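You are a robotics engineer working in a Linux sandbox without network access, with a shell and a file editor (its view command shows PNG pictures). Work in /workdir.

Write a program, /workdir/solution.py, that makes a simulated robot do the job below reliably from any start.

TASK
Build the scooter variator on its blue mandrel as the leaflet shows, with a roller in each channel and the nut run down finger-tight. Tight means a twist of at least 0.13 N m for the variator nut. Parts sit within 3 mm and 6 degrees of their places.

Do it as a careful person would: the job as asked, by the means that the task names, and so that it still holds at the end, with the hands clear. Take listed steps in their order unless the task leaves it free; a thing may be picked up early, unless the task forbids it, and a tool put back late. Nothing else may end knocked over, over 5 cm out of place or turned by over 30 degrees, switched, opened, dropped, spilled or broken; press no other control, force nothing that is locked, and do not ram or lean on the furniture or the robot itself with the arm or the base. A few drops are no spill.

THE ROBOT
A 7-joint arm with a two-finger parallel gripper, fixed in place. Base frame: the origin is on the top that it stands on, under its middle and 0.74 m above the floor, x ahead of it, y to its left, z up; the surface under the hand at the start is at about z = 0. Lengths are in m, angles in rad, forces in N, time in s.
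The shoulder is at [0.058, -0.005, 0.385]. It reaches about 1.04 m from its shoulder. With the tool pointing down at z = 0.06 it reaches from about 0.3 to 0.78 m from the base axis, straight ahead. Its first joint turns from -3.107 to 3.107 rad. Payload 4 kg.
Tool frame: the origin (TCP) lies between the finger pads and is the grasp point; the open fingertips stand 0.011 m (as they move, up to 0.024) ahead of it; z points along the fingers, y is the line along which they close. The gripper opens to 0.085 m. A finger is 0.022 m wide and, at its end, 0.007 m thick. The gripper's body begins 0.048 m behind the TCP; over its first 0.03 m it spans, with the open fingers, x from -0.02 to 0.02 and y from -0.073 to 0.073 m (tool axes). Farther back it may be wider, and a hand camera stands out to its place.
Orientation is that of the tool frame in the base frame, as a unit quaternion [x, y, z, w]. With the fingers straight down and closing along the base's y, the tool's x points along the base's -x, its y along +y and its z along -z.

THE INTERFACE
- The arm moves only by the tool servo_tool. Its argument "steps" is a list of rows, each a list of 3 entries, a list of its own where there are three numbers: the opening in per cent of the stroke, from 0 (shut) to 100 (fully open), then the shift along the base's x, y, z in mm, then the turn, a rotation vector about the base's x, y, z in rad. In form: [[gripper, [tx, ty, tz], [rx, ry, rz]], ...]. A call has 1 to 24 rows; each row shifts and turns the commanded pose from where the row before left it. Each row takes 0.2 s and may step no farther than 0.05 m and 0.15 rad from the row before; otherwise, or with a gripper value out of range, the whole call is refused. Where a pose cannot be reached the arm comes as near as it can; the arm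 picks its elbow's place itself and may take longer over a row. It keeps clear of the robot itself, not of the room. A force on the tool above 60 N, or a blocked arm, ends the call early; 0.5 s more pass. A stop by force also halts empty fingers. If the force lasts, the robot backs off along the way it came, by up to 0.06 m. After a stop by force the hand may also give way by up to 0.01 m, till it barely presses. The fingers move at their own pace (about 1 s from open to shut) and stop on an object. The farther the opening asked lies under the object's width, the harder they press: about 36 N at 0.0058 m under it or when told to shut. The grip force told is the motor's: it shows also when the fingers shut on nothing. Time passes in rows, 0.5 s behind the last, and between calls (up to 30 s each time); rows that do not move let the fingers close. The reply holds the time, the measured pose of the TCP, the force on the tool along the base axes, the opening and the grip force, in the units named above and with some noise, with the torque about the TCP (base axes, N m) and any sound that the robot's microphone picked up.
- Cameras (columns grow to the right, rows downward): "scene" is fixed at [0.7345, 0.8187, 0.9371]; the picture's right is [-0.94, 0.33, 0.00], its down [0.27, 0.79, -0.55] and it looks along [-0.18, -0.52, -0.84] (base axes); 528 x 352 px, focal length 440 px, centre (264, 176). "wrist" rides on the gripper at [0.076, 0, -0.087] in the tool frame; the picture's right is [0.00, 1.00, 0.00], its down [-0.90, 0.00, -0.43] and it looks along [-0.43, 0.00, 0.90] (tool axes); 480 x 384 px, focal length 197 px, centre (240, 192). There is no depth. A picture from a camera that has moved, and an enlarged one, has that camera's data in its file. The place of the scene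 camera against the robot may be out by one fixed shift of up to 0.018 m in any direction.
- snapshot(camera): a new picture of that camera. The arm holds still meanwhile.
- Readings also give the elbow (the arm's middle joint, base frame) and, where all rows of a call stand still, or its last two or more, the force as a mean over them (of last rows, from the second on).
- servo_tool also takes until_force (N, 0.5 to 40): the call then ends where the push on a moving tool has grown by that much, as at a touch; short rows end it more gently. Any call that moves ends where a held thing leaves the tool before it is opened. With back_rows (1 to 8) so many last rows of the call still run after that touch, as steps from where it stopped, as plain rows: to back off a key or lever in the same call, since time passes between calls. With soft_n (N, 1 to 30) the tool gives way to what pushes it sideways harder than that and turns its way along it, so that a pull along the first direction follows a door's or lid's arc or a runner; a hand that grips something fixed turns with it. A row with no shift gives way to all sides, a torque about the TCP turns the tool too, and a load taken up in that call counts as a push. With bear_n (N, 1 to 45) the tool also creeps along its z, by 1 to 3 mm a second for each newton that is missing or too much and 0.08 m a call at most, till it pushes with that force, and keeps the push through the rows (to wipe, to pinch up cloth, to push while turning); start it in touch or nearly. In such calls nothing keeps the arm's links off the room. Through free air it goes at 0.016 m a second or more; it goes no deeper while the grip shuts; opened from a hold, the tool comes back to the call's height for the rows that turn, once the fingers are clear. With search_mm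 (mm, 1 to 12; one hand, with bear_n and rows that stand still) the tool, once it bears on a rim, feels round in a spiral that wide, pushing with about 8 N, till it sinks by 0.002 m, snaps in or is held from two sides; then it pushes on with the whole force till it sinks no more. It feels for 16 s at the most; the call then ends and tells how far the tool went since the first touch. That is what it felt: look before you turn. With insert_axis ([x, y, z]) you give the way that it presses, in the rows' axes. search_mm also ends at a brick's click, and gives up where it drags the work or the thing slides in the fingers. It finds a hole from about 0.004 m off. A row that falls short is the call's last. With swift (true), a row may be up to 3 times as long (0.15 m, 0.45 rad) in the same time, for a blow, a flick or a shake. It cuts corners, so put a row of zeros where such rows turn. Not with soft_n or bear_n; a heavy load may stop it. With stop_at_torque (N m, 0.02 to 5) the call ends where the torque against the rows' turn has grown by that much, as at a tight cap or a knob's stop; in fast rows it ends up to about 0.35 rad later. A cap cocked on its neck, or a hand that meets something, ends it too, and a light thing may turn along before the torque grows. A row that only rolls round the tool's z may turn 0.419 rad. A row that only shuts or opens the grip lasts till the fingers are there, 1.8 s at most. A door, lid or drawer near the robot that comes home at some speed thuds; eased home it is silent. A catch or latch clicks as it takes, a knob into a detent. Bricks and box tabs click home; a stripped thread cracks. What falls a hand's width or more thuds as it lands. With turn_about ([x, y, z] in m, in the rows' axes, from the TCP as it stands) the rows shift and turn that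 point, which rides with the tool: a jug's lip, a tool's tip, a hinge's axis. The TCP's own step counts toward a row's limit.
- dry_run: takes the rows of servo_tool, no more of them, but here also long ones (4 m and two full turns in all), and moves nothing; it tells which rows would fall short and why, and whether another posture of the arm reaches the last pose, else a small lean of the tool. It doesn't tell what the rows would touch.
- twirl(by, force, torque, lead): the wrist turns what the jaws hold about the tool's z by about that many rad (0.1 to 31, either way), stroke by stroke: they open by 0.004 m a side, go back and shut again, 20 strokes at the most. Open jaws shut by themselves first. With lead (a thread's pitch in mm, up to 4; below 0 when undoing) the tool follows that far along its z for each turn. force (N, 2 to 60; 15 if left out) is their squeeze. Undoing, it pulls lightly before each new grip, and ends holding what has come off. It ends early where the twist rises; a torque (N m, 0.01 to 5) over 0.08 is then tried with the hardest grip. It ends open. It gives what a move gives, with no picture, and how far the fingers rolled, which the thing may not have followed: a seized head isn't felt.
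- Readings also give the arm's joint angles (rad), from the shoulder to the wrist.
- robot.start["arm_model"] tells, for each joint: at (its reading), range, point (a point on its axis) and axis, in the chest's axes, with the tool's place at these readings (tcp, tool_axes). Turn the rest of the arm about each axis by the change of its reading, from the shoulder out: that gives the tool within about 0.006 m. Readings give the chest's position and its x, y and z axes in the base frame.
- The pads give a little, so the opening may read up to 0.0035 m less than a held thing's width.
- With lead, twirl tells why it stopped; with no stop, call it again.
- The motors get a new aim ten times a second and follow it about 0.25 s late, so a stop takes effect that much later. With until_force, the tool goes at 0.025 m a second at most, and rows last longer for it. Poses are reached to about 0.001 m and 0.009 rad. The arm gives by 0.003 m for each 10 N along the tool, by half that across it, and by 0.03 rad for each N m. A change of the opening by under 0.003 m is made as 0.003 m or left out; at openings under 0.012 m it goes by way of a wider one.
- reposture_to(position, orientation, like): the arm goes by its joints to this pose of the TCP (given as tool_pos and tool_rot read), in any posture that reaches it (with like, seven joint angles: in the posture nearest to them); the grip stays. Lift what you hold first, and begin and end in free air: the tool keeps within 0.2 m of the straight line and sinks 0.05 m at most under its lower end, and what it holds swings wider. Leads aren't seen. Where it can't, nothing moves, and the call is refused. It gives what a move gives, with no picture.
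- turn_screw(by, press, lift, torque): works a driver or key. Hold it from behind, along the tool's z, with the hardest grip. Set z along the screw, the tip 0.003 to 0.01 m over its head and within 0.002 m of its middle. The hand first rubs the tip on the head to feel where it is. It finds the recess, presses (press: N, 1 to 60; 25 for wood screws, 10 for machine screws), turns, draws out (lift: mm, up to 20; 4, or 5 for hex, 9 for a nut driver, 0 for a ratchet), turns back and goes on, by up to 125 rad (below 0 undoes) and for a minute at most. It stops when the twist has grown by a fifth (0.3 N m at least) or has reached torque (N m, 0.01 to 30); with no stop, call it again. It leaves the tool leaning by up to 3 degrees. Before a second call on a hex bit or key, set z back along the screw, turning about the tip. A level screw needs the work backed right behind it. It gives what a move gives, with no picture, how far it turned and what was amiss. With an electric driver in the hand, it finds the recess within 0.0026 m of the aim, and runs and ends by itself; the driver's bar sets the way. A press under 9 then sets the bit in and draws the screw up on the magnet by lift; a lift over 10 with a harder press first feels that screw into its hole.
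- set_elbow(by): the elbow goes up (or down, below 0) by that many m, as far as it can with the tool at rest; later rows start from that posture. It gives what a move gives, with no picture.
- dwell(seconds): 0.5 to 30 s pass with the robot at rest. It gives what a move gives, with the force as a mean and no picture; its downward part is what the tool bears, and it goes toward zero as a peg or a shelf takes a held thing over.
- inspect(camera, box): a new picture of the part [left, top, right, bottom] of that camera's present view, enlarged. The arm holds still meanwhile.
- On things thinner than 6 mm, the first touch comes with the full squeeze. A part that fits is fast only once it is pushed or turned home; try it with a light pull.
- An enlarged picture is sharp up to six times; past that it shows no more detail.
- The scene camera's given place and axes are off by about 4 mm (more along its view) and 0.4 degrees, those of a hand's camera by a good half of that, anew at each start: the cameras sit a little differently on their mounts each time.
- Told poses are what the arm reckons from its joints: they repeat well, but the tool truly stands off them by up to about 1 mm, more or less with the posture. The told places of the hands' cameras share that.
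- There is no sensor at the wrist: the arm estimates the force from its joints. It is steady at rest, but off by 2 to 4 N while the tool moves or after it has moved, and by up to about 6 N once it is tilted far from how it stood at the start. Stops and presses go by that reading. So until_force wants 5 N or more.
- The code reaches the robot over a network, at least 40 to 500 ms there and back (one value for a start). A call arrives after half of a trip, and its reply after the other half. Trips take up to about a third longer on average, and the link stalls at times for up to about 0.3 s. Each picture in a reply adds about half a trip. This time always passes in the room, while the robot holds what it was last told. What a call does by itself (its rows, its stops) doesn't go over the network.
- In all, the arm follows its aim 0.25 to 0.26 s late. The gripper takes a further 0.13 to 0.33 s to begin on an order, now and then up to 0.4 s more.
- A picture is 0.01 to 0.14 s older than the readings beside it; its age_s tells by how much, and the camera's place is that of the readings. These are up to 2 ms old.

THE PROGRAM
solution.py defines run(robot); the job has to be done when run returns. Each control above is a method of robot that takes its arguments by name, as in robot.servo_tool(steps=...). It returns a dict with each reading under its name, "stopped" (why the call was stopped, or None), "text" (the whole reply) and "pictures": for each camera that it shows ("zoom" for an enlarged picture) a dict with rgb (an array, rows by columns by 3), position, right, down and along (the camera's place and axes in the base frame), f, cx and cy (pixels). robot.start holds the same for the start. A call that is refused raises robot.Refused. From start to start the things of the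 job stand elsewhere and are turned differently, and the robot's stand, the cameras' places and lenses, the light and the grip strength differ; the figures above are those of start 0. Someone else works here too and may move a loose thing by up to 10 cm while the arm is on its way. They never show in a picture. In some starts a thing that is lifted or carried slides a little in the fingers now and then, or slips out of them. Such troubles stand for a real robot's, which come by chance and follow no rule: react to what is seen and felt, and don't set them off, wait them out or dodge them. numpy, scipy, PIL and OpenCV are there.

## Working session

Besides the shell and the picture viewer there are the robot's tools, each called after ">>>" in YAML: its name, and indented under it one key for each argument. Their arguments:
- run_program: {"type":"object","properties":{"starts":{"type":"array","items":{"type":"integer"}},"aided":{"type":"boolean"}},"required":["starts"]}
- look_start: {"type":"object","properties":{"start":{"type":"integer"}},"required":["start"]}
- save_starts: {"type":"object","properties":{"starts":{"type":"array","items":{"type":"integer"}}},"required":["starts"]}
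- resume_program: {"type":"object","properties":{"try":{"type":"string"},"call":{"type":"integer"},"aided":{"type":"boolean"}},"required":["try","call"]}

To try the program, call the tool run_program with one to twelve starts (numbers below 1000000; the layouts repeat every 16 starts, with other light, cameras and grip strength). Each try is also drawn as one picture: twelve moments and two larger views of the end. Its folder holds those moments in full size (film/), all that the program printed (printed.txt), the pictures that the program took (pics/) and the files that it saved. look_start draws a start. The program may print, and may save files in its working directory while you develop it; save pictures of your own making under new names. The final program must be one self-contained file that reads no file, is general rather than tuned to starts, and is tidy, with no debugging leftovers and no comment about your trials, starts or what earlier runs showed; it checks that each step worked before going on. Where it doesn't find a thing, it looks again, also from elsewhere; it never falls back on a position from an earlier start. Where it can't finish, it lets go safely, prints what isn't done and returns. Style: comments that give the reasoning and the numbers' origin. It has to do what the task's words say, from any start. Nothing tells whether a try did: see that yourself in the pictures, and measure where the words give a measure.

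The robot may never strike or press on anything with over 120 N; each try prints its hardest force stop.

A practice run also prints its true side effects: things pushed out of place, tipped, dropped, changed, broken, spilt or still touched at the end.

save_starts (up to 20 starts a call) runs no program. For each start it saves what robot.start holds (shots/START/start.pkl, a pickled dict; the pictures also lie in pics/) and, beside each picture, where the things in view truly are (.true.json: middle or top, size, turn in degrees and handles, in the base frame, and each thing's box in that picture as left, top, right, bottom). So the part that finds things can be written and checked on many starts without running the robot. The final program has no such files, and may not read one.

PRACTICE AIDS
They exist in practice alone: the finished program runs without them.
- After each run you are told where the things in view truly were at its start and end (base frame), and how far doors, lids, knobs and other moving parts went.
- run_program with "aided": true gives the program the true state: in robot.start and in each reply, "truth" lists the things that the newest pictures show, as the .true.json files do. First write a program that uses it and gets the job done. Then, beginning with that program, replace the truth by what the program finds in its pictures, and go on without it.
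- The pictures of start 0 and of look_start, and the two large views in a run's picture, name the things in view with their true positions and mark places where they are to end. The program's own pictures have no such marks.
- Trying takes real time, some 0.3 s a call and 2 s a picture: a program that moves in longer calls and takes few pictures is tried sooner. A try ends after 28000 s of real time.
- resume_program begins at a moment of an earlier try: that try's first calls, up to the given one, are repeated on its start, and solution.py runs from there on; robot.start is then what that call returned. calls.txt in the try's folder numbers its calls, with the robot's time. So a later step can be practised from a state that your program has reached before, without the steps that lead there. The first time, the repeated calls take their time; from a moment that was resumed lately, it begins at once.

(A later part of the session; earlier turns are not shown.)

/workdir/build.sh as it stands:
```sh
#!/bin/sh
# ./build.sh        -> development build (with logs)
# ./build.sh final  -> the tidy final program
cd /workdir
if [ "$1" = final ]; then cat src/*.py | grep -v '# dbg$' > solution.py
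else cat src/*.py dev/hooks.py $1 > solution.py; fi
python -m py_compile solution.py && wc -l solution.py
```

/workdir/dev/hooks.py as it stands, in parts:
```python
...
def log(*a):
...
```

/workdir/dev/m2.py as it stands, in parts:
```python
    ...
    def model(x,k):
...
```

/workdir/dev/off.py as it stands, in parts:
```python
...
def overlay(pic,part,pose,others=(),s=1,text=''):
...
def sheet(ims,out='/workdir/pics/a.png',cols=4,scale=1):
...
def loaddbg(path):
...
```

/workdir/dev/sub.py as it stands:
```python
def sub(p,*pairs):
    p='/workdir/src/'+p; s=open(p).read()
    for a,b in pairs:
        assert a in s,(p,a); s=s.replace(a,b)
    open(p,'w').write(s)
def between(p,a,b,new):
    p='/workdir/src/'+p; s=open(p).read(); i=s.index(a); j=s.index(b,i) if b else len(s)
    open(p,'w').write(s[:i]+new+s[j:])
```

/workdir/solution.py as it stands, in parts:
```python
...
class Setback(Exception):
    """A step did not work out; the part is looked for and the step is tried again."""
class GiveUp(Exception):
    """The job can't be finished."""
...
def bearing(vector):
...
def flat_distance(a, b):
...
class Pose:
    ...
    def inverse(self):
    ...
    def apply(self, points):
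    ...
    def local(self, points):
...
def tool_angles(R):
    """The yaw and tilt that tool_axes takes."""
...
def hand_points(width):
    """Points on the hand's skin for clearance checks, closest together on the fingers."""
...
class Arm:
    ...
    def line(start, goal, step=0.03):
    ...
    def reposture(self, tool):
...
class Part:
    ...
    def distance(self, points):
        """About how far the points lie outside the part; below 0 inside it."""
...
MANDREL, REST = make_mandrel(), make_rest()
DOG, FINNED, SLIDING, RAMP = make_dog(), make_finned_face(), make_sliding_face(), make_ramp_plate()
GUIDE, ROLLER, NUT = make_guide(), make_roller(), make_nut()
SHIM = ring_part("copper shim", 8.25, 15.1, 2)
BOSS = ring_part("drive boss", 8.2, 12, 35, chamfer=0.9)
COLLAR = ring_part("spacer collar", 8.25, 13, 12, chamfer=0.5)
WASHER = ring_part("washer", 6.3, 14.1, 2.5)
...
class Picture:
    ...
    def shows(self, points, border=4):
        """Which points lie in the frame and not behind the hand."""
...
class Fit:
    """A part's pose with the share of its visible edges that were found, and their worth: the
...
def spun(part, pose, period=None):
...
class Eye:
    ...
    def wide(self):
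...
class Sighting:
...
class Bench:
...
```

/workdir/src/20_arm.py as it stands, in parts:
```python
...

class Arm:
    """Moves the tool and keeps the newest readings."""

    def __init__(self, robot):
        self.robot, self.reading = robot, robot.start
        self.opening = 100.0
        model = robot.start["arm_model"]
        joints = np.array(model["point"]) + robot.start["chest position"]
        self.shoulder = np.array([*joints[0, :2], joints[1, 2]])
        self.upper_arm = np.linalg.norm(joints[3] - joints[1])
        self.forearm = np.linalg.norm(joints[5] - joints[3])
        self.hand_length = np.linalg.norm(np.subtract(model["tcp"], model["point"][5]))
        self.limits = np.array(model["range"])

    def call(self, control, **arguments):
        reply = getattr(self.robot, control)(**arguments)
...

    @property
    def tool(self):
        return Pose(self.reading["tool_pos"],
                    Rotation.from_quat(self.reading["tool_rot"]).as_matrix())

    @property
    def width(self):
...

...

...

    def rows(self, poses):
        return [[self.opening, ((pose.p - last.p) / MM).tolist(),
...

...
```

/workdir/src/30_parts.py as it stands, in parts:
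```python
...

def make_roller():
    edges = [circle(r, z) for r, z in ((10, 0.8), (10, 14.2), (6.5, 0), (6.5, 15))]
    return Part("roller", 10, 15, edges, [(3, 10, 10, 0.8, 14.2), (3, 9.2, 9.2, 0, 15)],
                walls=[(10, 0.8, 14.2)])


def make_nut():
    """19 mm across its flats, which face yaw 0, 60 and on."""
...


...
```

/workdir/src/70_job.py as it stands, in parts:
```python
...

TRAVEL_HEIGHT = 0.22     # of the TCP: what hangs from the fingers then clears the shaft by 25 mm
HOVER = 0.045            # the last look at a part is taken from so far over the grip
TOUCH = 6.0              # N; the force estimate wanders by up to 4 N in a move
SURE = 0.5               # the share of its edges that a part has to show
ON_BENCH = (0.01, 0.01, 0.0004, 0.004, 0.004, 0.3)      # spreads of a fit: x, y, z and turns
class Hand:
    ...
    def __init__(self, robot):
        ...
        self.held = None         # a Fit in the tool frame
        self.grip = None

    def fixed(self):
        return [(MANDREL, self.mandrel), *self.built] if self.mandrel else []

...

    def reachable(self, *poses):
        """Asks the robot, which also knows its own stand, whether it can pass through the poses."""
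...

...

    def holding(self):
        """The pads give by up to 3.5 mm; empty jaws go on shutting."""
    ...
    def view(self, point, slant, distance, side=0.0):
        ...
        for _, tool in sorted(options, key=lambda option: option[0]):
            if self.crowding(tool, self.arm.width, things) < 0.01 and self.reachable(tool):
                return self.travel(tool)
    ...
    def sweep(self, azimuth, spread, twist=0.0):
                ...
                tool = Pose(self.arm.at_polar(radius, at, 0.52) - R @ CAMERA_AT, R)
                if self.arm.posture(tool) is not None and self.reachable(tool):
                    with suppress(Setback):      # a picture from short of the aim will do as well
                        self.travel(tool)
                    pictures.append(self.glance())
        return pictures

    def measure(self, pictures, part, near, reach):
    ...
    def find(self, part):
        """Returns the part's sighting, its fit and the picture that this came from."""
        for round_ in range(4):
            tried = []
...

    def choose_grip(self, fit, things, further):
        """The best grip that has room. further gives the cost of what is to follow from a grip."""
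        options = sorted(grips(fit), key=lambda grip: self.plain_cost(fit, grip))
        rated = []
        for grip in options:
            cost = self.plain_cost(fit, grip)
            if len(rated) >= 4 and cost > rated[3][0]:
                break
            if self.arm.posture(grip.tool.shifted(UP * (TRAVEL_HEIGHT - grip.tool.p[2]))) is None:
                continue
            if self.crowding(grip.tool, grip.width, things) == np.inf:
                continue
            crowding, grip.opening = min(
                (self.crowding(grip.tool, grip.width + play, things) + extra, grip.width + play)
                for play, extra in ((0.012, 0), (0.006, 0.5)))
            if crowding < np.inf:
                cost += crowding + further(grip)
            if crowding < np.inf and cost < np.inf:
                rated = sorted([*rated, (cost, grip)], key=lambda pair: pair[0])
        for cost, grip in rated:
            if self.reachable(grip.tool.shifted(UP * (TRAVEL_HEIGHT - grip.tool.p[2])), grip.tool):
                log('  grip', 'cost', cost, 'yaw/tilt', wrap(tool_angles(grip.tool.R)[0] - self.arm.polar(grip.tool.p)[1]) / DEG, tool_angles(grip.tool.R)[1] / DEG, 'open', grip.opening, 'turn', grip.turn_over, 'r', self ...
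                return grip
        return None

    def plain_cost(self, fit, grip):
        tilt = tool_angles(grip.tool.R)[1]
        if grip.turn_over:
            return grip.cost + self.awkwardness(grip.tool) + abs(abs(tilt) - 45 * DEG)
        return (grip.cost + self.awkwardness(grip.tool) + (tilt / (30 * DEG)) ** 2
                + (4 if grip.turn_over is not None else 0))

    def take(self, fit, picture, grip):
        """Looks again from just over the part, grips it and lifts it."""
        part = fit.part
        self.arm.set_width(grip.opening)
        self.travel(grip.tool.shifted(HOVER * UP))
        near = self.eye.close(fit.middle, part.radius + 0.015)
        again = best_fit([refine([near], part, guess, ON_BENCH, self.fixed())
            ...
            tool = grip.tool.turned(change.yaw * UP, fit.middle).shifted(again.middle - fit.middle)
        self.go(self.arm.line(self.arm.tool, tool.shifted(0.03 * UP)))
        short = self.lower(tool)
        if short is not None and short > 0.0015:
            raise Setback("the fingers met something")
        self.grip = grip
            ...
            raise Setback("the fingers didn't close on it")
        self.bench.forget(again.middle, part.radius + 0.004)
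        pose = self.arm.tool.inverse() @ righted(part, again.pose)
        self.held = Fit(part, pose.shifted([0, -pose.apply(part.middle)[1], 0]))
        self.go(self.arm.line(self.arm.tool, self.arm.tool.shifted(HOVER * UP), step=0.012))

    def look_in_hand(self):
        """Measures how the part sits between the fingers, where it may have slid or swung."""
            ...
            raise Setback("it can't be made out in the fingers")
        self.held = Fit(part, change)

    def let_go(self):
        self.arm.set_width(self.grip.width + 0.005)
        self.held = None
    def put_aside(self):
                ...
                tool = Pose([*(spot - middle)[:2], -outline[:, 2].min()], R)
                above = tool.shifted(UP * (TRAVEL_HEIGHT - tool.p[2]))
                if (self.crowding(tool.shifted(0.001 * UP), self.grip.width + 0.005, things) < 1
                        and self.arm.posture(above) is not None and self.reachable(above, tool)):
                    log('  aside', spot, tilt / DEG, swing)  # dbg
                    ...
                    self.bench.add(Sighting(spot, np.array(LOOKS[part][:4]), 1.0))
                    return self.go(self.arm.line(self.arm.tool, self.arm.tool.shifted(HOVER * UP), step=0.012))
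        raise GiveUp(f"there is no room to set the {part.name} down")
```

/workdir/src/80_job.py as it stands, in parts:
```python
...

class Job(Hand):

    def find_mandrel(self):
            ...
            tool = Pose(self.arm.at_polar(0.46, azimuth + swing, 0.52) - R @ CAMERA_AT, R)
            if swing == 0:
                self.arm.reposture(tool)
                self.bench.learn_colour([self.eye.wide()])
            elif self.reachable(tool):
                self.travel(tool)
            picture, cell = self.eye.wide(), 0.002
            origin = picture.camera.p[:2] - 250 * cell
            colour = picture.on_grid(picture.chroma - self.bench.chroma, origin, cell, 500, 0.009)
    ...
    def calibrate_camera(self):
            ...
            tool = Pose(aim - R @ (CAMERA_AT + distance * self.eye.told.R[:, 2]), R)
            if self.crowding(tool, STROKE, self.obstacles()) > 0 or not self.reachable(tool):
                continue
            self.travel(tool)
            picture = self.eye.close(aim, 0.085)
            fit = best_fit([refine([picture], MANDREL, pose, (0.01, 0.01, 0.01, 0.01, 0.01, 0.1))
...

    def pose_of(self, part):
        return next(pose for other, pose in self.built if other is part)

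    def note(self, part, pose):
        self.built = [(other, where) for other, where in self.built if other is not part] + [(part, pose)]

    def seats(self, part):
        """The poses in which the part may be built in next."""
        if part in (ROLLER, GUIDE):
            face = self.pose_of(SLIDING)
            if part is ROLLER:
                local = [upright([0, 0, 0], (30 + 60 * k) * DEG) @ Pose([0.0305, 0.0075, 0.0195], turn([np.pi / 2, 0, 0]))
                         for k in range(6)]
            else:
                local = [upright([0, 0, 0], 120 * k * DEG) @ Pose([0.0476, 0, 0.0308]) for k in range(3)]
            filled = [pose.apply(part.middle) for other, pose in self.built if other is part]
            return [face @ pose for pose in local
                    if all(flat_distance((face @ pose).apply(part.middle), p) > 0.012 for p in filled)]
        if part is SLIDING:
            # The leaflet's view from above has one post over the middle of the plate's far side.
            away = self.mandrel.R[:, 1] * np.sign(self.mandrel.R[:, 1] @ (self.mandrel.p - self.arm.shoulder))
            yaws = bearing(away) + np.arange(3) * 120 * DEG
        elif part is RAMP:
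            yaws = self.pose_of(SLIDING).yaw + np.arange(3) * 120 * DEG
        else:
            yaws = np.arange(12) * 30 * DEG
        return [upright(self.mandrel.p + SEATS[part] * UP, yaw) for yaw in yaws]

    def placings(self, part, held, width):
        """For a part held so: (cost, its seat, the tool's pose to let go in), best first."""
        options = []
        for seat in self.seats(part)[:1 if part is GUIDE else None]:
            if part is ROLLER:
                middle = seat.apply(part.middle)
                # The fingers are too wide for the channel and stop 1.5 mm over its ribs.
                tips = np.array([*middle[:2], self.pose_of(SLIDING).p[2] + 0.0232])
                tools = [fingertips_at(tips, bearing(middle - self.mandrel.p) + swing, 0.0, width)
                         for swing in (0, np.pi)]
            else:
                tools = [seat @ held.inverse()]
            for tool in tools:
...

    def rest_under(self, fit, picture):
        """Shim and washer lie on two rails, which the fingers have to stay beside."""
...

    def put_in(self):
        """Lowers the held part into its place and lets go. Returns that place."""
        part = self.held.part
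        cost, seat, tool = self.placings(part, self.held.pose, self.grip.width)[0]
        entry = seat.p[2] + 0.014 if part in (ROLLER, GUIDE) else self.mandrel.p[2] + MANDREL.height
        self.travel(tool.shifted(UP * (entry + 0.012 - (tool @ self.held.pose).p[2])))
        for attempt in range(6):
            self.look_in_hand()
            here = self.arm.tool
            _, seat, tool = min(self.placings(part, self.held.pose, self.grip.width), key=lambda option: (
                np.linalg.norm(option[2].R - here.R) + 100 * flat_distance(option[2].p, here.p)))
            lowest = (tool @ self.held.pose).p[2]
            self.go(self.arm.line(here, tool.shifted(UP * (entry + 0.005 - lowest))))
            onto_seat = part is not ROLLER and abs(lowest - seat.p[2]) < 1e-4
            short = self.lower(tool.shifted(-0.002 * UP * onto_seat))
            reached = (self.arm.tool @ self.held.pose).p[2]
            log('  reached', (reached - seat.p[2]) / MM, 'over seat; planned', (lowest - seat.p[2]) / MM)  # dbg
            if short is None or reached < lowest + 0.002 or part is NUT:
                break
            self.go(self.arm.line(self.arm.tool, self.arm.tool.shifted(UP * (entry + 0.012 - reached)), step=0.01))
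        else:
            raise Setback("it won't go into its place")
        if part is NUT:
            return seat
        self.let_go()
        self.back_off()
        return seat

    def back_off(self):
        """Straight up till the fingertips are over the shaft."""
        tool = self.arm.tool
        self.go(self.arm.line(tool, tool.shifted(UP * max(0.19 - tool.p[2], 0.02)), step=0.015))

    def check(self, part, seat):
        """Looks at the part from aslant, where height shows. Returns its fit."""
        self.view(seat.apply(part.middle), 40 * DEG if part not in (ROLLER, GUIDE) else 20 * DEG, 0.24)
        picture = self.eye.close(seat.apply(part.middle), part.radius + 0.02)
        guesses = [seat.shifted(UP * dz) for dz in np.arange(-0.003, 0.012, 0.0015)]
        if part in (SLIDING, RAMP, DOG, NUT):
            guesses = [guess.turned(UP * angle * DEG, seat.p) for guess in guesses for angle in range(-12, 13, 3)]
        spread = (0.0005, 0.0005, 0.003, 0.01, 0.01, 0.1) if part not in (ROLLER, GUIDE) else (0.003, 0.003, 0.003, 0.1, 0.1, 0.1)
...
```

```bash
cd /workdir && python - <<'E'
import sys; sys.path.insert(0,'dev')
from sub import *
between('30_parts.py','def make_roller','def make_nut','''def make_roller():
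    edges = [circle(r, z) for r, end in ((10, 0.8), (9.2, 0), (6.5, 0)) for z in (end, 15 - end)]
    return Part("roller", 10, 15, edges, [(4, 10, 10, 0.8, 14.2), (4, 9.2, 9.2, 0, 15)],
                walls=[(10, 0.8, 14.2)])


''')
between('20_arm.py','class Arm','    def call','''class Arm:
    """Moves the tool and keeps the newest readings."""

    def __init__(self, robot):
        self.robot, self.reading = robot, robot.start
        self.opening = 100.0
        self.model, chest = robot.start["arm_model"], robot.start["chest position"]
        self.pivots, self.limits = np.add(self.model["point"], chest), np.array(self.model["range"])
        self.first_tool = Pose(np.add(self.model["tcp"], chest),
                               np.transpose(self.model["tool_axes"]))
        self.shoulder = np.array([*self.pivots[0, :2], self.pivots[1, 2]])
        self.upper_arm, self.forearm, self.hand_length = np.linalg.norm(
            np.diff([*self.pivots[1::2], self.first_tool.p], axis=0), axis=1)

''')
sub('20_arm.py',('''    @property
    def width(self):''','''    @property
    def joints(self):
        return np.array(self.reading["joint angles"])

    @property
    def width(self):'''))
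between('20_arm.py','    def rows(self',None,'''    def overhead(self, pose, height):
        """The pose raised to that height and drawn in as far as the reach demands, or None."""
        inward = -heading(self.polar(pose.p)[1])
        raised = (pose.shifted(UP * max(height - pose.p[2], 0) + inward * 0.01 * k) for k in range(9))
        return next((pose for pose in raised if self.posture(pose) is not None), None)

    def way_to(self, joints):
        """The poses that the tool passes while the joints turn evenly to these angles."""
        change = joints - self.joints
        count = int(np.abs(change / [0.05, 0.05, 0.05, 0.05, 0.12, 0.12, 0.12]).max()) + 1
        way = []
        for turns in self.joints - self.model["at"] + np.outer(np.arange(1, count + 1), change / count):
            way.append(self.first_tool)
            for angle, axis, pivot in list(zip(turns, self.model["axis"], self.pivots))[::-1]:
                way[-1] = way[-1].turned(np.multiply(axis, angle), pivot)
        return way

    def rows(self, poses):
        return [[self.opening, ((pose.p - last.p) / MM).tolist(),
                 Rotation.from_matrix(pose.R @ last.R.T).as_rotvec().tolist()]
                for last, pose in zip([self.tool, *poses], poses)]

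    def reaches(self, tool):
        """Asks the robot, which also knows its own stand."""
        verdict = self.call("dry_run", steps=self.rows([tool])).get("would fall short")
        return not verdict or "another posture" in verdict

    def move(self, *goals, step=0.03, **options):
        """Goes straight from goal to goal. Returns why it stopped early, or None."""
        poses = []
        for start, goal in zip([self.tool, *goals], goals):
            shift, rotvec = goal.p - start.p, Rotation.from_matrix(goal.R @ start.R.T).as_rotvec()
            count = int(max(np.linalg.norm(shift) / step, np.linalg.norm(rotvec) / 0.14)) + 1
            poses += [Pose(start.p + shift * k / count, turn(rotvec * k / count) @ start.R)
                      for k in range(1, count + 1)]
        rows = self.rows(poses)
        for first in range(0, len(rows), 24):
            stopped = self.call("servo_tool", steps=rows[first:first + 24], **options)["stopped"]
            if stopped:
                return stopped
        return None

    def swing(self, tool):
        """Goes to the pose by the joints, which also puts the elbow back on top: rows let it
        stray. Returns why it stopped early, or None."""
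        joints = self.posture(tool)
        try:
            return self.call("reposture_to", position=tool.p.tolist(), like=joints.tolist(),
                             orientation=Rotation.from_matrix(tool.R).as_quat().tolist())["stopped"]
        except self.robot.Refused as refusal:
            log('  REFUSED', refusal, self.joints, joints)  # dbg
            if abs(self.joints[4]) > np.pi / 2:
                self.unwind()
            return self.move(*self.way_to(joints), step=0.045)

    def unwind(self):
        """Rows that pass near the wrist's singular pose can leave the wrist turned over. High
        over the bench, the forearm's roll is taken out with the wrist half bent."""
        azimuth = self.polar(self.tool.p)[1]
        home = Pose(self.at_polar(0.42, azimuth, 0.4), tool_axes(azimuth))
        self.move(Pose(home.p, self.tool.R @ turn(UP * self.joints[6] / 2)))
        self.call("set_elbow", by=0.4)
        joints = self.posture(home)
        self.move(*self.way_to(np.r_[joints[:5], 0.6 * np.sign(self.joints[5]), 0]), step=0.045)
        self.move(*self.way_to(joints), step=0.045)

    def set_width(self, width):
        self.opening = float(np.clip(100 * width / STROKE, 0, 100))
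        self.call("servo_tool", steps=[[self.opening, [0, 0, 0], [0, 0, 0]]])
''')
sub('20_arm.py',('except self.robot.Refused as refusal:\n            log(\'  REFUSED\', refusal,','except self.robot.Refused:\n            log(\'  REFUSED\','))
E
cat > dev/t_post.py <<'E'
import sys; sys.path.insert(0,'dev')
from off import *
import re
ims=[]
for f in sorted(glob.glob('runs/011_start1/d*.pkl')):
    n=int(re.search(r'd(\d+)_',f).group(1))
    if not 69<=n<=107 or not ('check' in f or 'hand' in f): continue
    p=loaddbg(f)
    oth=dict((a.name,b) for a,b in p.others)
    S=oth['sliding face']; R0=upright([*S.p[:2],0.098],S.yaw)
    base=[(a,b) for a,b in p.others if a not in (GUIDE,RAMP,SLIDING)]+([(p.fit.part,p.fit.pose)] if p.fit.part is GUIDE else [])
    sp=(.0005,.0005,.0003,.002,.002,.05)
    t=time.time()
    r=best_fit([refine([p],RAMP,R0.turned(UP*a*DEG,R0.p),sp,base,reaches=(5,3,2)) for a in range(-14,5,2)])
    S0=upright([*r.pose.p[:2],S.p[2]],r.pose.yaw)
    s=best_fit([refine([p],SLIDING,S0.turned(UP*a*DEG,S0.p),sp,base+[(RAMP,r.pose)],reaches=(4,3,2)) for a in np.arange(-4.5,4.6,1)])
    print(os.path.basename(f)[:15],'ramp %.1f %.2f'%(wrap(r.pose.yaw,2*np.pi/3)/DEG,r.share),np.round((r.pose.p-R0.p)/MM,1),'sliding %.1f %.2f'%(wrap(s.pose.yaw,2*np.pi/3)/DEG,s.share),round(time.time()-t,1))
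    if n in (72,74,80,85,88,90,100,103,106): ims.append(overlay(p,SLIDING,s.pose,base+[(RAMP,r.pose)],text=str(n)))
sheet(ims,cols=3)
E
python dev/t_post.py
```

```text
d069_check_ramp ramp -44.5 0.94 [-0.2  0.5  0.3] sliding -44.7 0.82 2.8
d072_hand_slide ramp -44.5 0.99 [-0.3  0.4 -0.3] sliding -45.2 0.75 0.6
d073_hand_slide ramp -46.1 0.99 [-0.2 -0.2 -0.3] sliding -45.8 0.70 0.6
d074_hand_slide ramp -46.7 0.99 [-0.3 -0.1 -0.2] sliding -46.2 0.71 0.6
d075_hand_slide ramp -47.0 0.97 [-0.5 -0.4 -0.3] sliding -46.4 0.72 0.6
d076_hand_slide ramp -47.5 1.00 [-0.1 -0.2 -0.3] sliding -46.7 0.71 0.6
d077_hand_slide ramp -49.3 0.99 [ 0.2 -0.3 -0.4] sliding -47.4 0.69 0.6
d080_hand_slide ramp -49.7 0.99 [ 0.1 -0.6 -0. ] sliding -48.7 0.90 0.6
d081_hand_slide ramp -50.4 0.99 [-0.3 -0.2 -0.3] sliding -49.1 0.89 0.6
d082_hand_slide ramp -50.7 0.99 [-0.1 -0.4 -0.4] sliding -49.8 0.84 0.6
d083_hand_slide ramp -50.9 0.99 [-0.2 -0.1 -0.5] sliding -49.4 0.78 0.6
d084_hand_slide ramp -51.2 0.99 [-0.2 -0.2 -0.3] sliding -49.5 0.78 0.6
d085_hand_slide ramp -51.3 1.00 [-0.2 -0.2 -0.4] sliding -49.5 0.84 0.6
d088_hand_slide ramp -50.8 0.83 [ 0.3 -0.4  0.3] sliding -49.7 0.89 0.6
d089_hand_slide ramp -51.1 0.94 [-0.1 -0.6  0.3] sliding -50.0 0.91 0.6
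d090_hand_slide ramp -51.9 0.78 [0.  0.3 0.1] sliding -50.2 0.97 0.6
d091_hand_slide ramp -52.3 0.75 [-0.1  0.2 -0.1] sliding -55.0 0.57 0.6
d092_hand_slide ramp -51.8 0.89 [ 0.4 -0.4  0.4] sliding -51.2 0.87 0.5
d093_hand_slide ramp -52.9 0.75 [-0.   0.2 -0. ] sliding -51.6 0.92 0.5
d096_hand_slide ramp -53.0 0.73 [-0.1  0.4 -0.1] sliding -52.0 0.90 0.5
d097_check_slid ramp -52.9 0.93 [-0.  -0.6 -0.1] sliding -53.1 0.88 1.2
d100_hand_slide ramp -52.9 0.99 [-0.7 -0.1 -0.4] sliding -54.8 0.90 0.6
d101_hand_slide ramp -53.1 0.98 [ 0.1 -0.2 -0.5] sliding -55.9 0.87 0.6
d102_hand_slide ramp -53.3 1.00 [ 0.  -0.2 -0.5] sliding -56.2 0.77 0.6
d103_check_slid ramp -55.5 0.97 [ 0.4 -0.3 -0.3] sliding -58.9 0.91 1.5
d106_hand_slide ramp -55.5 1.00 [ 0.  -0.1  0.2] sliding -59.3 0.73 0.6
d107_check_slid ramp -56.5 0.91 [-0.5 -0.2 -0.4] sliding 59.8 0.83 1.3
```

View /workdir/pics/a.png

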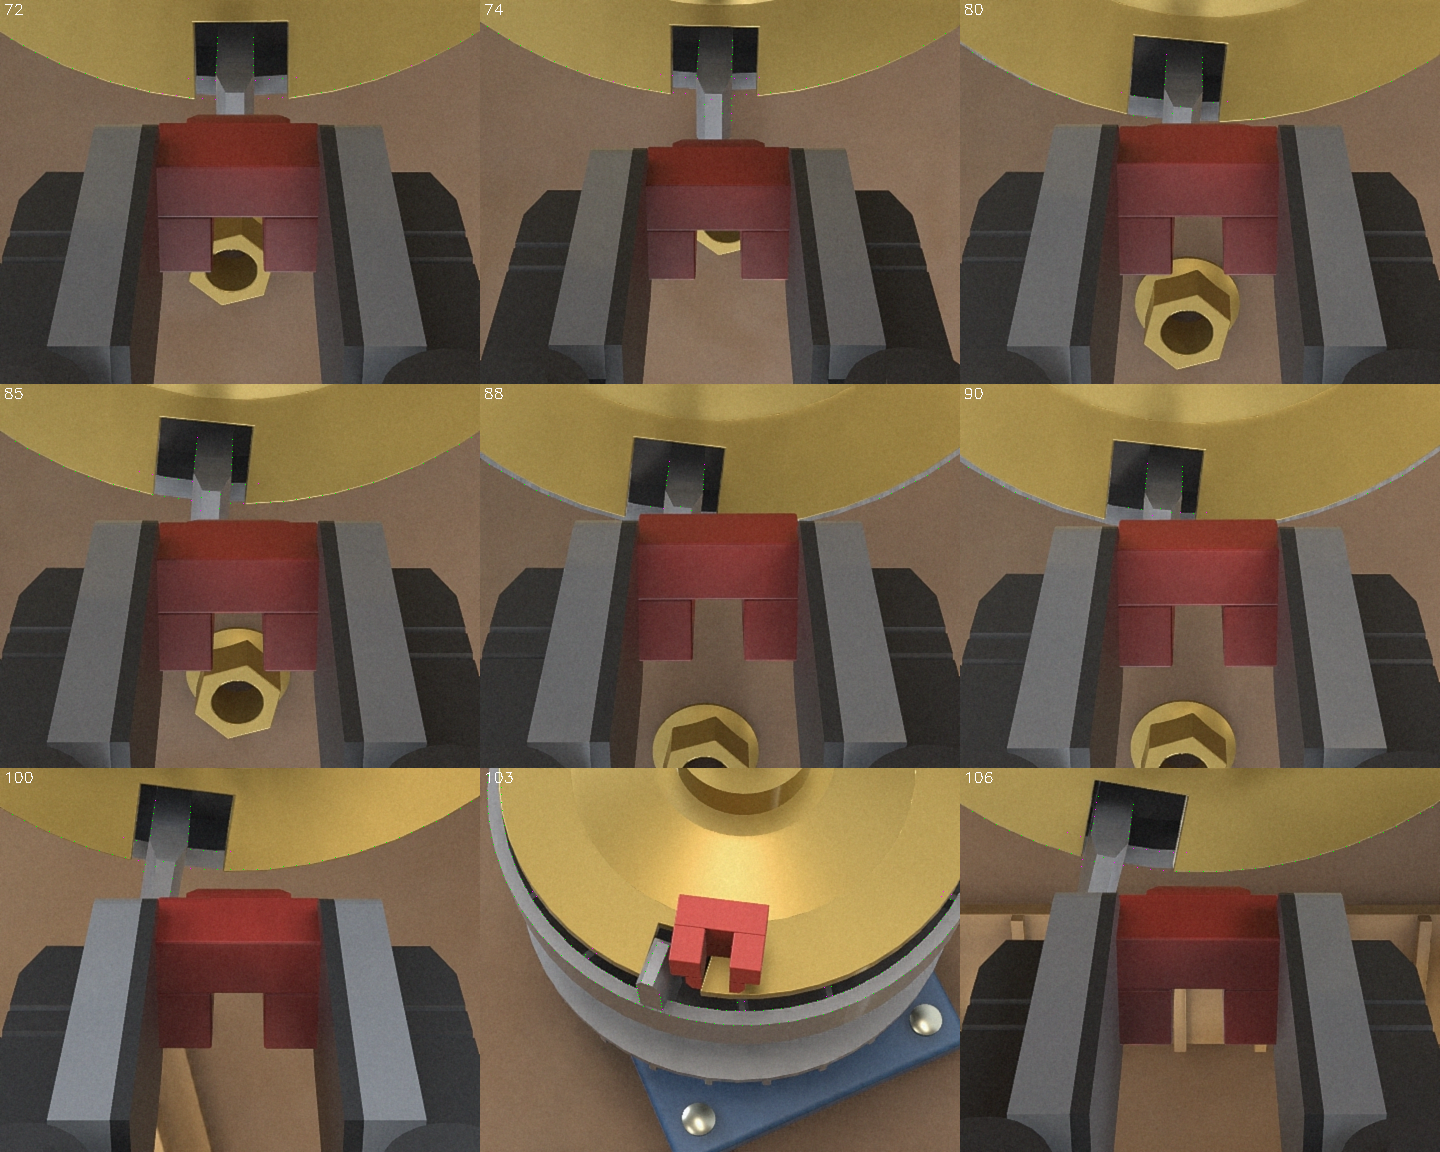

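```bash
cd /workdir && python - <<'E'
import sys; sys.path.insert(0,'dev')
from sub import *
between('70_job.py','TRAVEL_HEIGHT = ','HOVER =','TRAVEL_HEIGHTS = (0.23, 0.31, 0.4)   # of the TCP: over the shaft, or if need be over a leaflet\n')
sub('70_job.py',('TOUCH = 6.0 ','TOUCH = 7.0 '),('''        self.grip = None

''','''        self.grip = None
        self.balked = []         # tool poses of grips that came to nothing

'''))
between('70_job.py','    def reachable','    def holding','''    def within_reach(self, tool):
        above = self.arm.overhead(tool, TRAVEL_HEIGHTS[0])
        return bool(above) and self.arm.posture(tool) is not None and self.arm.reaches(tool)

    def aloft(self, tool):
        """Whether the hand and what it holds are over the shaft and clear of the leaflets."""
        points = tool.apply(hand_points(self.arm.width))
        if self.held:
            points = np.vstack([points, (tool @ self.held.pose).apply(self.held.part.corners)])
        return (points[:, 2].min() > MANDREL.height + 0.015
                and (not self.bench.gaps or self.bench.gap(points, leaning=True) > 0.01))

    def travel(self, goal):
        """Straight up, across by the joints and straight down to the goal."""
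        above = None
        for height in TRAVEL_HEIGHTS:
            above = self.arm.overhead(goal, height) or above
            if not above:
                raise Setback("the place is out of reach")
            self.rise(height)
            if all(map(self.aloft, self.arm.way_to(self.arm.posture(above)))):
                break
        self.arrive(self.arm.swing(above), above)
        if np.linalg.norm(above.p - goal.p) > 0.001:
            self.go(goal)

    def rise(self, height, step=0.03):
        tool = self.arm.tool
        if tool.p[2] < height - 0.005:
            self.go(self.arm.overhead(tool, height) or tool.shifted(UP * (height - tool.p[2])),
                    step=step)

    def go(self, goal, step=0.03):
        self.arrive(self.arm.move(goal, step=step), goal)

    def arrive(self, stopped, goal):
        miss = self.arm.tool.inverse() @ goal
        log('  go t', self.arm.reading['time'], 'miss', (self.arm.tool.p - goal.p) / MM, Rotation.from_matrix(miss.R).magnitude() / DEG, 'j', self.arm.joints, 'z', goal.p[2], stopped or '')  # dbg
        if self.held and not self.holding():
            raise Setback("it slipped out")
        if stopped:
            raise Setback(stopped)
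        if np.linalg.norm(miss.p) > 0.006 or Rotation.from_matrix(miss.R).magnitude() > 3 * DEG:
            raise Setback("the arm fell short of its aim")

    def lower(self, goal, force=TOUCH):
        """Moves gently to the goal. Returns how far short of it something was touched, or 0."""
        stopped = self.arm.move(goal, step=0.005, until_force=force)
        log('  lower', (stopped or '')[:60], 'miss', (self.arm.tool.p - goal.p) / MM, self.arm.reading['ft_force'])  # dbg
        self.arrive(None, self.arm.tool if stopped else goal)
        return self.arm.tool.p[2] - goal.p[2] if stopped else 0.0

''')
sub('70_job.py',('< 0.01 and self.reachable(tool):','< 0.01 and self.within_reach(tool):'),
 ('if self.arm.posture(tool) is not None and self.reachable(tool):','if self.within_reach(tool):'))
between('70_job.py','    def choose_grip','    def take','''    def choose_grip(self, fit, things, further):
        """The best grip that has room. further gives the cost of building the part in from a
        grip; where that can't be done, the grip only serves to set the part down elsewhere."""
        rated = []
        for grip in sorted(grips(fit), key=self.plain_cost):
            cost = self.plain_cost(grip)
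            if len(rated) >= 6 and cost > rated[5][0]:
                break
            if self.crowding(grip.tool, grip.width, things) == np.inf:
                continue
            crowding, grip.opening = min(
                (self.crowding(grip.tool, grip.width + play, things) + extra, grip.width + play)
                for play, extra in ((0.012, 0), (0.006, 0.5)))
            if crowding == np.inf:
                continue
            if grip.turn_over is None:
                onward = further(grip)
                if onward == np.inf:
                    grip.turn_over, onward = 0.0, DETOUR
                cost += onward
            rated = sorted([*rated, (cost + crowding, grip)], key=lambda pair: pair[0])
        for cost, grip in rated:
            if self.within_reach(grip.tool):
                log('  grip', 'cost', cost, 'yaw/tilt', wrap(tool_angles(grip.tool.R)[0] - self.arm.polar(grip.tool.p)[1]) / DEG, tool_angles(grip.tool.R)[1] / DEG, 'open', grip.opening, 'turn', grip.turn_over, 'r', self.arm.polar(grip.tool.p)[0])  # dbg
                return grip
            self.balked.append(grip.tool)
        return None

    def plain_cost(self, grip):
        tilt = tool_angles(grip.tool.R)[1]
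        cost = grip.cost + self.awkwardness(grip.tool)
        cost += 3 * sum(flat_distance(tool.p, grip.tool.p) < 0.015
                        and np.linalg.norm(tool.R - grip.tool.R) < 0.4 for tool in self.balked)
        if grip.turn_over:
            return cost + abs(abs(tilt) - 45 * DEG)
        return cost + (tilt / (30 * DEG)) ** 2 + DETOUR * (grip.turn_over is not None)

''')
sub('70_job.py',('SURE = 0.5 ','DETOUR = 4.0             # the cost of setting a part down and taking it anew\nSURE = 0.5 '),
 ('def take(self, fit, picture, grip):','def take(self, fit, grip):'),
 ('''        self.arm.set_width(grip.opening)
''','''        self.balked.append(grip.tool)        # till it has worked
        self.arm.set_width(grip.opening)
'''),
 ('''        self.go(self.arm.line(self.arm.tool, tool.shifted(0.03 * UP)))
        short = self.lower(tool)
        if short is not None and short > 0.0015:
''','''        self.go(tool.shifted(0.03 * UP))
        if self.lower(tool) > 0.0015:
'''),
 ('''        self.bench.forget(again''','''        self.balked.pop()
        self.bench.forget(again'''),
 ('''        self.go(self.arm.line(self.arm.tool, self.arm.tool.shifted(HOVER * UP), step=0.012))

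    def look''','''        self.rise(self.arm.tool.p[2] + HOVER, step=0.012)

    def look'''),
 ('''        self.held = Fit(part, change)
''','''        self.held = Fit(part, change)
        return picture
'''),
 ('self.arm.set_width(self.grip.width + 0.005)','self.arm.set_width(self.grip.width + 0.004)'),
 ('''                above = tool.shifted(UP * (TRAVEL_HEIGHT - tool.p[2]))
''',''),
 ('and self.arm.posture(above) is not None and self.reachable(above, tool)):','and self.within_reach(tool)):'),
 ('return self.go(self.arm.line(self.arm.tool, self.arm.tool.shifted(HOVER * UP), step=0.012))','return self.rise(tool.p[2] + HOVER, step=0.012)'),
)
between('80_job.py','SEATS = ','class Job','''SEATS = {DOG: 0.0245, FINNED: 0.034, SHIM: 0.065, BOSS: 0.067, SLIDING: 0.067, RAMP: 0.098,
         COLLAR: 0.115, WASHER: 0.127, NUT: 0.1295}
# In the sliding face's frame: a roller at the inner end of its channel, and a guide on its post.
ROLLER_SEAT = Pose([0.0277, 0.0075, 0.021], turn([np.pi / 2, 0, 0]))
GUIDE_SEAT = Pose([0.04715, 0, 0.0269])
ON_SHAFT = (0.0005, 0.0005, 0.0003, 0.002, 0.002, 0.05)      # spreads of a fit
THREAD_TOP = 0.144
THREAD_PITCH = 1.75      # mm, M12
NUT_TORQUE = 0.25        # N m; 0.13 is asked for


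''')
sub('80_job.py',('''            if swing == 0:
                self.arm.reposture(tool)
                self.bench.learn_colour([self.eye.wide()])
            elif self.reachable(tool):
                self.travel(tool)
            picture, cell = self.eye.wide(), 0.002
''','''            with suppress(Setback):
                self.travel(tool)
            picture, cell = self.eye.wide(), 0.002
            self.bench.learn_colour([picture])
'''),
 ('''> 0 or not self.reachable(tool):
                continue
            self.travel(tool)
''','''> 0 or not self.within_reach(tool):
                continue
            with suppress(Setback):
                self.travel(tool)
'''))
between('80_job.py','    def pose_of','    def rest_under','''    def pose_of(self, part):
        return next((pose for other, pose in self.built if other is part), None)

    def follow_turn(self, pictures):
        """The sliding face and the ramp plate turn freely on the shaft: measures how they stand."""
        centre = self.mandrel.p
        for part in filter(self.pose_of, (RAMP, SLIDING)):
            others = [(other, pose) for other, pose in self.fixed() if other is not part]
            covered = others + ([(self.held.part, self.arm.tool @ self.held.pose)] if self.held else [])
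            yaws = self.pose_of(part).yaw + np.arange(-6, 6.1, 1.5) * DEG
            fit = best_fit([refine(pictures, part, upright([*centre[:2], self.mandrel.p[2] + SEATS[part]], yaw),
                                   ON_SHAFT, covered, reaches=(4, 3, 2)) for yaw in yaws])
            dbg('turn', pictures[-1], fit, covered, wrap(fit.pose.yaw - self.pose_of(part).yaw) / DEG, (fit.pose.p - self.mandrel.p) / MM)  # dbg
            if fit.share > SURE:
                centre = fit.pose.p
                self.built = [*others[1:], (part, upright(centre, fit.pose.yaw))]

    def seats(self, part):
        """The poses in which the part may be built in next."""
        if part in (ROLLER, GUIDE):
            angles = range(30, 360, 60) if part is ROLLER else range(0, 360, 120)
            seats = [self.pose_of(SLIDING) @ upright([0, 0, 0], angle * DEG)
                     @ (ROLLER_SEAT if part is ROLLER else GUIDE_SEAT) for angle in angles]
            return [seat for seat in seats if all(flat_distance(seat.p, pose.p) > 0.015
                                                  for other, pose in self.built if other is part)]
        if part is SLIDING:
            # The leaflet's view from above has one post over the middle of the plate's far side.
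            away = self.mandrel.R[:, 1] * np.sign(self.mandrel.R[:, 1] @ (self.mandrel.p - self.arm.shoulder))
            yaws = bearing(away) + np.arange(3) * 120 * DEG
        elif part is RAMP:
            yaws = self.pose_of(SLIDING).yaw + np.arange(3) * 120 * DEG
        else:
            yaws = np.arange(12) * 30 * DEG
        return [upright(self.mandrel.p + SEATS[part] * UP, yaw) for yaw in yaws]

    def placings(self, part, held, width):
        """For a part held so: (cost, its seat, the tool's pose to let go in), best first."""
        options = []
        for seat in self.seats(part):
            if part is ROLLER:
                # The fingers are too wide for the channel: they stop 1.5 mm over its ribs and as
                # far from the hub, and the roller drops in.
                tips = seat.apply(part.middle) + 0.0028 * seat.R[:, 0] + 0.0025 * UP
                tools = [fingertips_at(tips, seat.yaw + swing, 0.0, width) for swing in (0, np.pi)]
                tools = [tool.shifted((tips - (tool @ held).apply(part.middle)) @ tool.R[:, 1] * tool.R[:, 1])
                         for tool in tools]
            else:
                tools = [seat @ held.inverse()]
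            for tool in tools:
                points, fall = self.mandrel.local(tool.apply(hand_points(width))), 0.0
                points = points[np.hypot(points[:, 0], points[:, 1]) < 0.02]
                # The palm must not come down on the shaft; the part slides the rest of the way.
                while len(points) and MANDREL.distance(points + fall * UP).min() < 0.0012:
                    fall += 0.002
                tool = tool.shifted((fall + 0.002 * (fall > 0)) * UP)
                cost = self.crowding(tool, width + 0.005, []) + self.awkwardness(tool) + 10 * fall
                if part in (ROLLER, GUIDE) and fall or self.arm.posture(tool.shifted(0.1 * UP)) is None:
                    cost = np.inf
                options.append((cost, seat, tool))
        return sorted(options, key=lambda option: option[0])

    def fetch(self, part):
        """Ends holding the part so that it can be built in."""
        for _ in range(5):
            sighting, fit, picture = self.find(part)
            things = self.obstacles(spare=fit) + self.rest_under(fit, picture)
            pose = righted(part, fit.pose)

            def further(grip):
                held = grip.tool.inverse() @ pose
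                if part is NUT and abs(tool_angles(grip.tool.R)[1]) > 1 * DEG:
                    return np.inf        # it is run down by turning about the tool's own axis
                # In the fingers, a guide shows its place better from the slot's side.
                blind = part is GUIDE and held.R[0, 0] < 0
                return self.placings(part, held, grip.width)[0][0] + 0.6 * blind

            grip = self.choose_grip(fit, things, further)
            if not grip:
                sighting.setbacks += 2
                raise Setback("there is no room for the fingers")
            self.take(fit, grip)
            if grip.turn_over is None:
                return
            self.put_aside()
        raise Setback("it doesn't come to lie right")

''')
between('80_job.py','    def put_in',None,'''    def put_in(self):
        """Lowers the held part into its place. Returns that place."""
        part = self.held.part
        _, seat, tool = self.placings(part, self.held.pose, self.grip.width)[0]
        entry = seat.p[2] + 0.015 if part in (ROLLER, GUIDE) else self.mandrel.p[2] + MANDREL.height

        def at_height(tool, z):
            return tool.shifted(UP * (z - (tool @ self.held.pose).p[2]))

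        self.travel(at_height(tool, entry + 0.012))
        for attempt in range(7):
            picture, here = self.look_in_hand(), self.arm.tool
            if part in (ROLLER, RAMP, GUIDE):
                self.follow_turn([picture, self.eye.close(self.mandrel.p + 0.1 * UP, 0.06)])
            _, seat, tool = min(
                self.placings(part, self.held.pose, self.grip.width), key=lambda option: (
                    np.linalg.norm(option[2].R - here.R) + 100 * flat_distance(option[2].p, here.p)))
            # From the third try on the aim goes round by the arm's own error, about 1 mm.
            tool = tool.shifted(0.001 * heading(attempt * 2.5) * (attempt > 1))
            force = min(10 + 3 * attempt, 20) + 5 * (part is GUIDE)
            self.go(at_height(tool, entry + 0.005))
            if part is GUIDE and not self.lower(at_height(tool, entry - 0.0055), force):
                # Once on its post, the guide turns the sliding face to match the plate's notch.
                lag = wrap(self.pose_of(RAMP).yaw - self.pose_of(SLIDING).yaw, RAMP.period)
                tool = tool.turned(lag * UP, self.mandrel.p)
                self.go(at_height(tool, entry - 0.0065))
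            lowest = (tool @ self.held.pose).p[2]
            if part is NUT:
                lowest = self.mandrel.p[2] + THREAD_TOP - 0.001
            # What can be led all the way is pressed on its seat; the arm gives 2 mm at 7 N.
            self.lower(tool.shifted(-0.002 * UP * (abs(lowest - seat.p[2]) < 1e-4)), force if part is not NUT else TOUCH)
            reached = (self.arm.tool @ self.held.pose).p[2]
            log('  reached', (reached - seat.p[2]) / MM, 'over seat; planned', (lowest - seat.p[2]) / MM)  # dbg
            if reached < lowest + 0.002:
                return seat
            self.go(at_height(self.arm.tool, entry + 0.012), step=0.01)
        raise Setback("it won't go into its place")

    def back_off(self):
        """Straight up till the fingertips are over the shaft."""
        self.rise(MANDREL.height + 0.045, step=0.015)

    def check(self, part, seat):
        """Looks for the part in its free seats, from aslant, where height shows. A second look
        is taken from another side. Returns its fit if it sits in one."""
        middle, small = seat.apply(part.middle), part in (ROLLER, GUIDE)
        side = seat.yaw + np.pi - self.arm.polar(middle)[1] if small else 0.0
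        for swing in (0, 1.2):
            self.view(middle, (20 if part is ROLLER else 35) * DEG, 0.24, side + swing)
            pictures = [self.eye.close(middle, part.radius + 0.02)]
            if small:
                pictures.append(self.eye.close(self.mandrel.p + 0.1 * UP, 0.06))
                self.follow_turn(pictures)
            fits = []
            for place in self.seats(part)[:None if small else 1]:
                guesses = [place.shifted(UP * dz * MM) for dz in np.arange(-3, 21, 1.5)]
                if part.period and not small:
                    guesses = [turned for guess in guesses for turned in spun(part, guess)]
                spread = (0.001, 0.001, 0.002, 0.05, 0.05, 0.05) if small else (0.0005, 0.0005, 0.003, 0.01, 0.01, 0.1)
                for guess in search(pictures[0], part, guesses[2:3] if part is ROLLER else guesses, 0.001, self.fixed()):
                    fits.append((refine(pictures[:1], part, guess, spread, self.fixed()), place))
            if fits:
                fit, place = max(fits, key=lambda pair: pair[0].worth)
                off = fit.middle - place.apply(part.middle)
                dbg('check', pictures[0], fit, self.fixed(), off / MM, fit.pose.yaw / DEG)  # dbg
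                if fit.share > SURE and np.linalg.norm(off) < 0.003:
                    return upright(place.p, fit.pose.yaw) if part in (SLIDING, RAMP) else place
        return None

    def tighten(self):
        for _ in range(4):
            reply = self.arm.call("twirl", by=31.0, force=15.0, torque=NUT_TORQUE, lead=THREAD_PITCH)
            log('twirl', reply['text'])  # dbg
            if reply["stopped"]:
                break

    def recover(self):
        """Sets down what is still held, or else frees the fingers, and goes up."""
        for _ in range(3):
            with suppress(Setback):
                if self.held and self.holding():
                    self.back_off()
                    self.put_aside()
                elif self.held:
                    # The first place to look for what has slipped out is right below.
                    self.bench.add(Sighting(self.arm.tool.p * [1, 1, 0], np.array(LOOKS[self.held.part][:4]), 1e-3))
                    self.held = None
                if not self.arm.opening:
                    self.arm.set_width(max(self.arm.width + 0.006, 0.02))
                self.back_off()
                return self.arm.set_width(STROKE)
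        raise GiveUp("the arm can't get clear")

    def build_in(self, part):
        for attempt in range(6):
            log('==', part.name, attempt, 't', self.arm.reading['time'])  # dbg
            try:
                self.fetch(part)
                seat = self.put_in()
                if part is NUT:
                    self.tighten()
                self.let_go()
            except Setback as setback:
                print(f"{part.name}: {setback}")
                log('SETBACK', setback, 'at', self.arm.tool.p / MM)  # dbg
                # What slips out over the mandrel may well have fallen into its place.
                lost = self.held and not self.holding()
                near = flat_distance(self.arm.tool.p, self.mandrel.p) < 0.07
                seat = min(self.seats(part), key=lambda seat: flat_distance(seat.p, self.arm.tool.p)) if lost and near else None
            self.recover()
            with suppress(Setback):
                place = seat and self.check(part, seat)
                if place:
                    return self.built.append((part, place))
        raise GiveUp(f"the {part.name} couldn't be built in")


ORDER = [DOG, FINNED, SHIM, BOSS, SLIDING, *[ROLLER] * 6, RAMP, *[GUIDE] * 3, COLLAR, WASHER, NUT]


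def run(robot):
    job = Job(robot)
    try:
        job.get_bearings()
        for part in ORDER:
            job.build_in(part)
        job.rise(TRAVEL_HEIGHTS[1])
        print("The variator is built.")
    except GiveUp as reason:
        print(f"Not finished: {reason}")
''')
sub('70_job.py',('''            for round_ in''','''            for round_ in''')) if 0 else None
E
cat > dev/e7.py <<'E'
ORDER=[NUT]
SEATS[NUT]=0.126
E
./build.sh dev/e7.py && python -m pyflakes solution.py 2>/dev/null | head; grep -n "reachable\|TRAVEL_HEIGHT\b\|\.line(\|\.follow(\|\.arc(" src/*.py
```

```text
1780 solution.py
```

```bash
cd /workdir && python - <<'E'
import sys; sys.path.insert(0,'dev')
from sub import *
between('80_job.py','''                tips = seat.apply(part.middle) + 0.0028''','''            else:
                tools = [seat @''','''                outward, tools = seat.R[:, 0], []
                tips = seat.apply(part.middle) + 0.0028 * outward + 0.0025 * UP
                for swing in (0, np.pi):
                    tool = fingertips_at(tips, seat.yaw + swing, 0.0, width)
                    off = (tips - (tool @ held).apply(part.middle)) * [1, 1, 0]
                    tools.append(tool.shifted(off - min(off @ outward, 0.001) * outward))
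''')
E
./build.sh dev/e7.py
```

```text
1782 solution.py
```

>>> run_program:
  starts: [1,3]

```text
start 1: the program ran to its end; ended at 320 s after 177 calls; force stops 0; side effects: none; picture: runs/016_start1/film.png
truly, at the start (base frame, m): starter dog middle [0.52, 0.28, 0.005], turned -23.0 degrees; finned drive face middle [0.619, 0.505, 0.016], turned -105.0 degrees; copper shim middle [0.456, 0.199, 0.015], turned -154.0 degrees; long drive boss middle [0.689, 0.303, 0.018], turned 172.0 degrees; sliding face middle [0.808, 0.336, 0.021], turned -133.0 degrees; roller weight middle [0.635, -0.004, 0.01], turned 52.0 degrees; roller weight middle [0.553, -0.144, 0.01], turned -134.0 degrees; roller weight middle [0.607, 0.328, 0.01], turned -145.0 degrees; roller weight middle [0.446, 0.061, 0.01], turned -168.0 degrees; roller weight middle [0.686, 0.155, 0.01], turned 18.0 degrees; roller weight middle [0.72, 0.027, 0.01], turned 61.0 degrees; ramp plate middle [0.554, 0.08, 0.009], turned 142.0 degrees; slide guide middle [0.458, 0.319, 0.008], turned -92.0 degrees; slide guide middle [0.349, 0.133, 0.008], turned -169.0 degrees; slide guide middle [0.544, -0.052, 0.008], turned -152.0 degrees; spacer collar middle [0.333, 0.069, 0.006], turned 176.0 degrees
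truly, at the end (base frame, m): starter dog middle [0.52, 0.28, 0.005], turned -23.0 degrees; finned drive face middle [0.619, 0.505, 0.016], turned -105.0 degrees; copper shim middle [0.456, 0.199, 0.015], turned -154.0 degrees; long drive boss middle [0.689, 0.303, 0.018], turned 172.0 degrees; sliding face middle [0.808, 0.336, 0.021], turned -133.0 degrees; roller weight middle [0.635, -0.004, 0.01], turned 52.0 degrees; roller weight middle [0.553, -0.144, 0.01], turned -134.0 degrees; roller weight middle [0.607, 0.328, 0.01], turned -145.0 degrees; roller weight middle [0.686, 0.155, 0.01], turned 18.0 degrees; roller weight middle [0.72, 0.027, 0.01], turned 61.0 degrees; ramp plate middle [0.554, 0.08, 0.009], turned 142.0 degrees; slide guide middle [0.458, 0.319, 0.008], turned -92.0 degrees; slide guide middle [0.349, 0.133, 0.008], turned -169.0 degrees; slide guide middle [0.544, -0.052, 0.008], turned -152.0 degrees; spacer collar middle [0.333, 0.069, 0.006], turned 176.0 degrees; steel washer middle [0.402, 0.173, 0.015], turned -154.0 degrees
nut: the fingers didn't close on it
nut: the fingers didn't close on it
nut: the fingers didn't close on it
nut: the fingers didn't close on it
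nut: it isn't where it was
nut: there is no room for the fingers
Not finished: the nut couldn't be built in

start 3: the program ran to its end; ended at 336 s after 189 calls; force stops 0; side effects: none; picture: runs/016_start3/film.png
truly, at the start (base frame, m): starter dog middle [0.382, 0.25, 0.005], turned -105.0 degrees; finned drive face middle [0.655, 0.483, 0.016], turned -158.0 degrees; copper shim middle [0.499, 0.18, 0.015], turned -133.0 degrees; long drive boss middle [0.69, 0.314, 0.018], turned 119.0 degrees; sliding face middle [0.862, 0.308, 0.021], turned -124.0 degrees; roller weight middle [0.55, 0.246, 0.01], turned -59.0 degrees; roller weight middle [0.619, 0.363, 0.01], turned 110.0 degrees; roller weight middle [0.729, 0.206, 0.01], turned 56.0 degrees; roller weight middle [0.445, -0.075, 0.01], turned -4.0 degrees; roller weight middle [0.55, -0.11, 0.01], turned 43.0 degrees; roller weight middle [0.665, 0.147, 0.01], turned 140.0 degrees; ramp plate middle [0.532, 0.035, 0.009], turned -70.0 degrees; slide guide middle [0.6, 0.261, 0.008], turned -32.0 degrees; slide guide middle [0.54, -0.159, 0.008], turned 150.0 degrees; slide guide middle [0.36, 0.111, 0.008], turned -46.0 degrees; spacer collar middle [0.506, 0.398, 0.006], turned 154.0 degrees
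truly, at the end (base frame, m): starter dog middle [0.382, 0.25, 0.005], turned -105.0 degrees; finned drive face middle [0.655, 0.483, 0.016], turned -158.0 degrees; copper shim middle [0.499, 0.18, 0.015], turned -133.0 degrees; long drive boss middle [0.69, 0.314, 0.018], turned 119.0 degrees; sliding face middle [0.862, 0.308, 0.021], turned -124.0 degrees; roller weight middle [0.55, 0.246, 0.01], turned -59.0 degrees; roller weight middle [0.619, 0.363, 0.01], turned 110.0 degrees; roller weight middle [0.729, 0.206, 0.01], turned 56.0 degrees; roller weight middle [0.445, -0.075, 0.01], turned -4.0 degrees; roller weight middle [0.55, -0.11, 0.01], turned 43.0 degrees; roller weight middle [0.665, 0.147, 0.01], turned 140.0 degrees; ramp plate middle [0.532, 0.035, 0.009], turned -70.0 degrees; slide guide middle [0.6, 0.261, 0.008], turned -32.0 degrees; slide guide middle [0.54, -0.159, 0.008], turned 150.0 degrees; slide guide middle [0.36, 0.111, 0.008], turned -46.0 degrees; spacer collar middle [0.506, 0.398, 0.006], turned 154.0 degrees
nut: the fingers didn't close on it
nut: the fingers didn't close on it
nut: the fingers didn't close on it
nut: the fingers didn't close on it
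nut: the fingers didn't close on it
nut: the fingers didn't close on it
Not finished: the nut couldn't be built in
```

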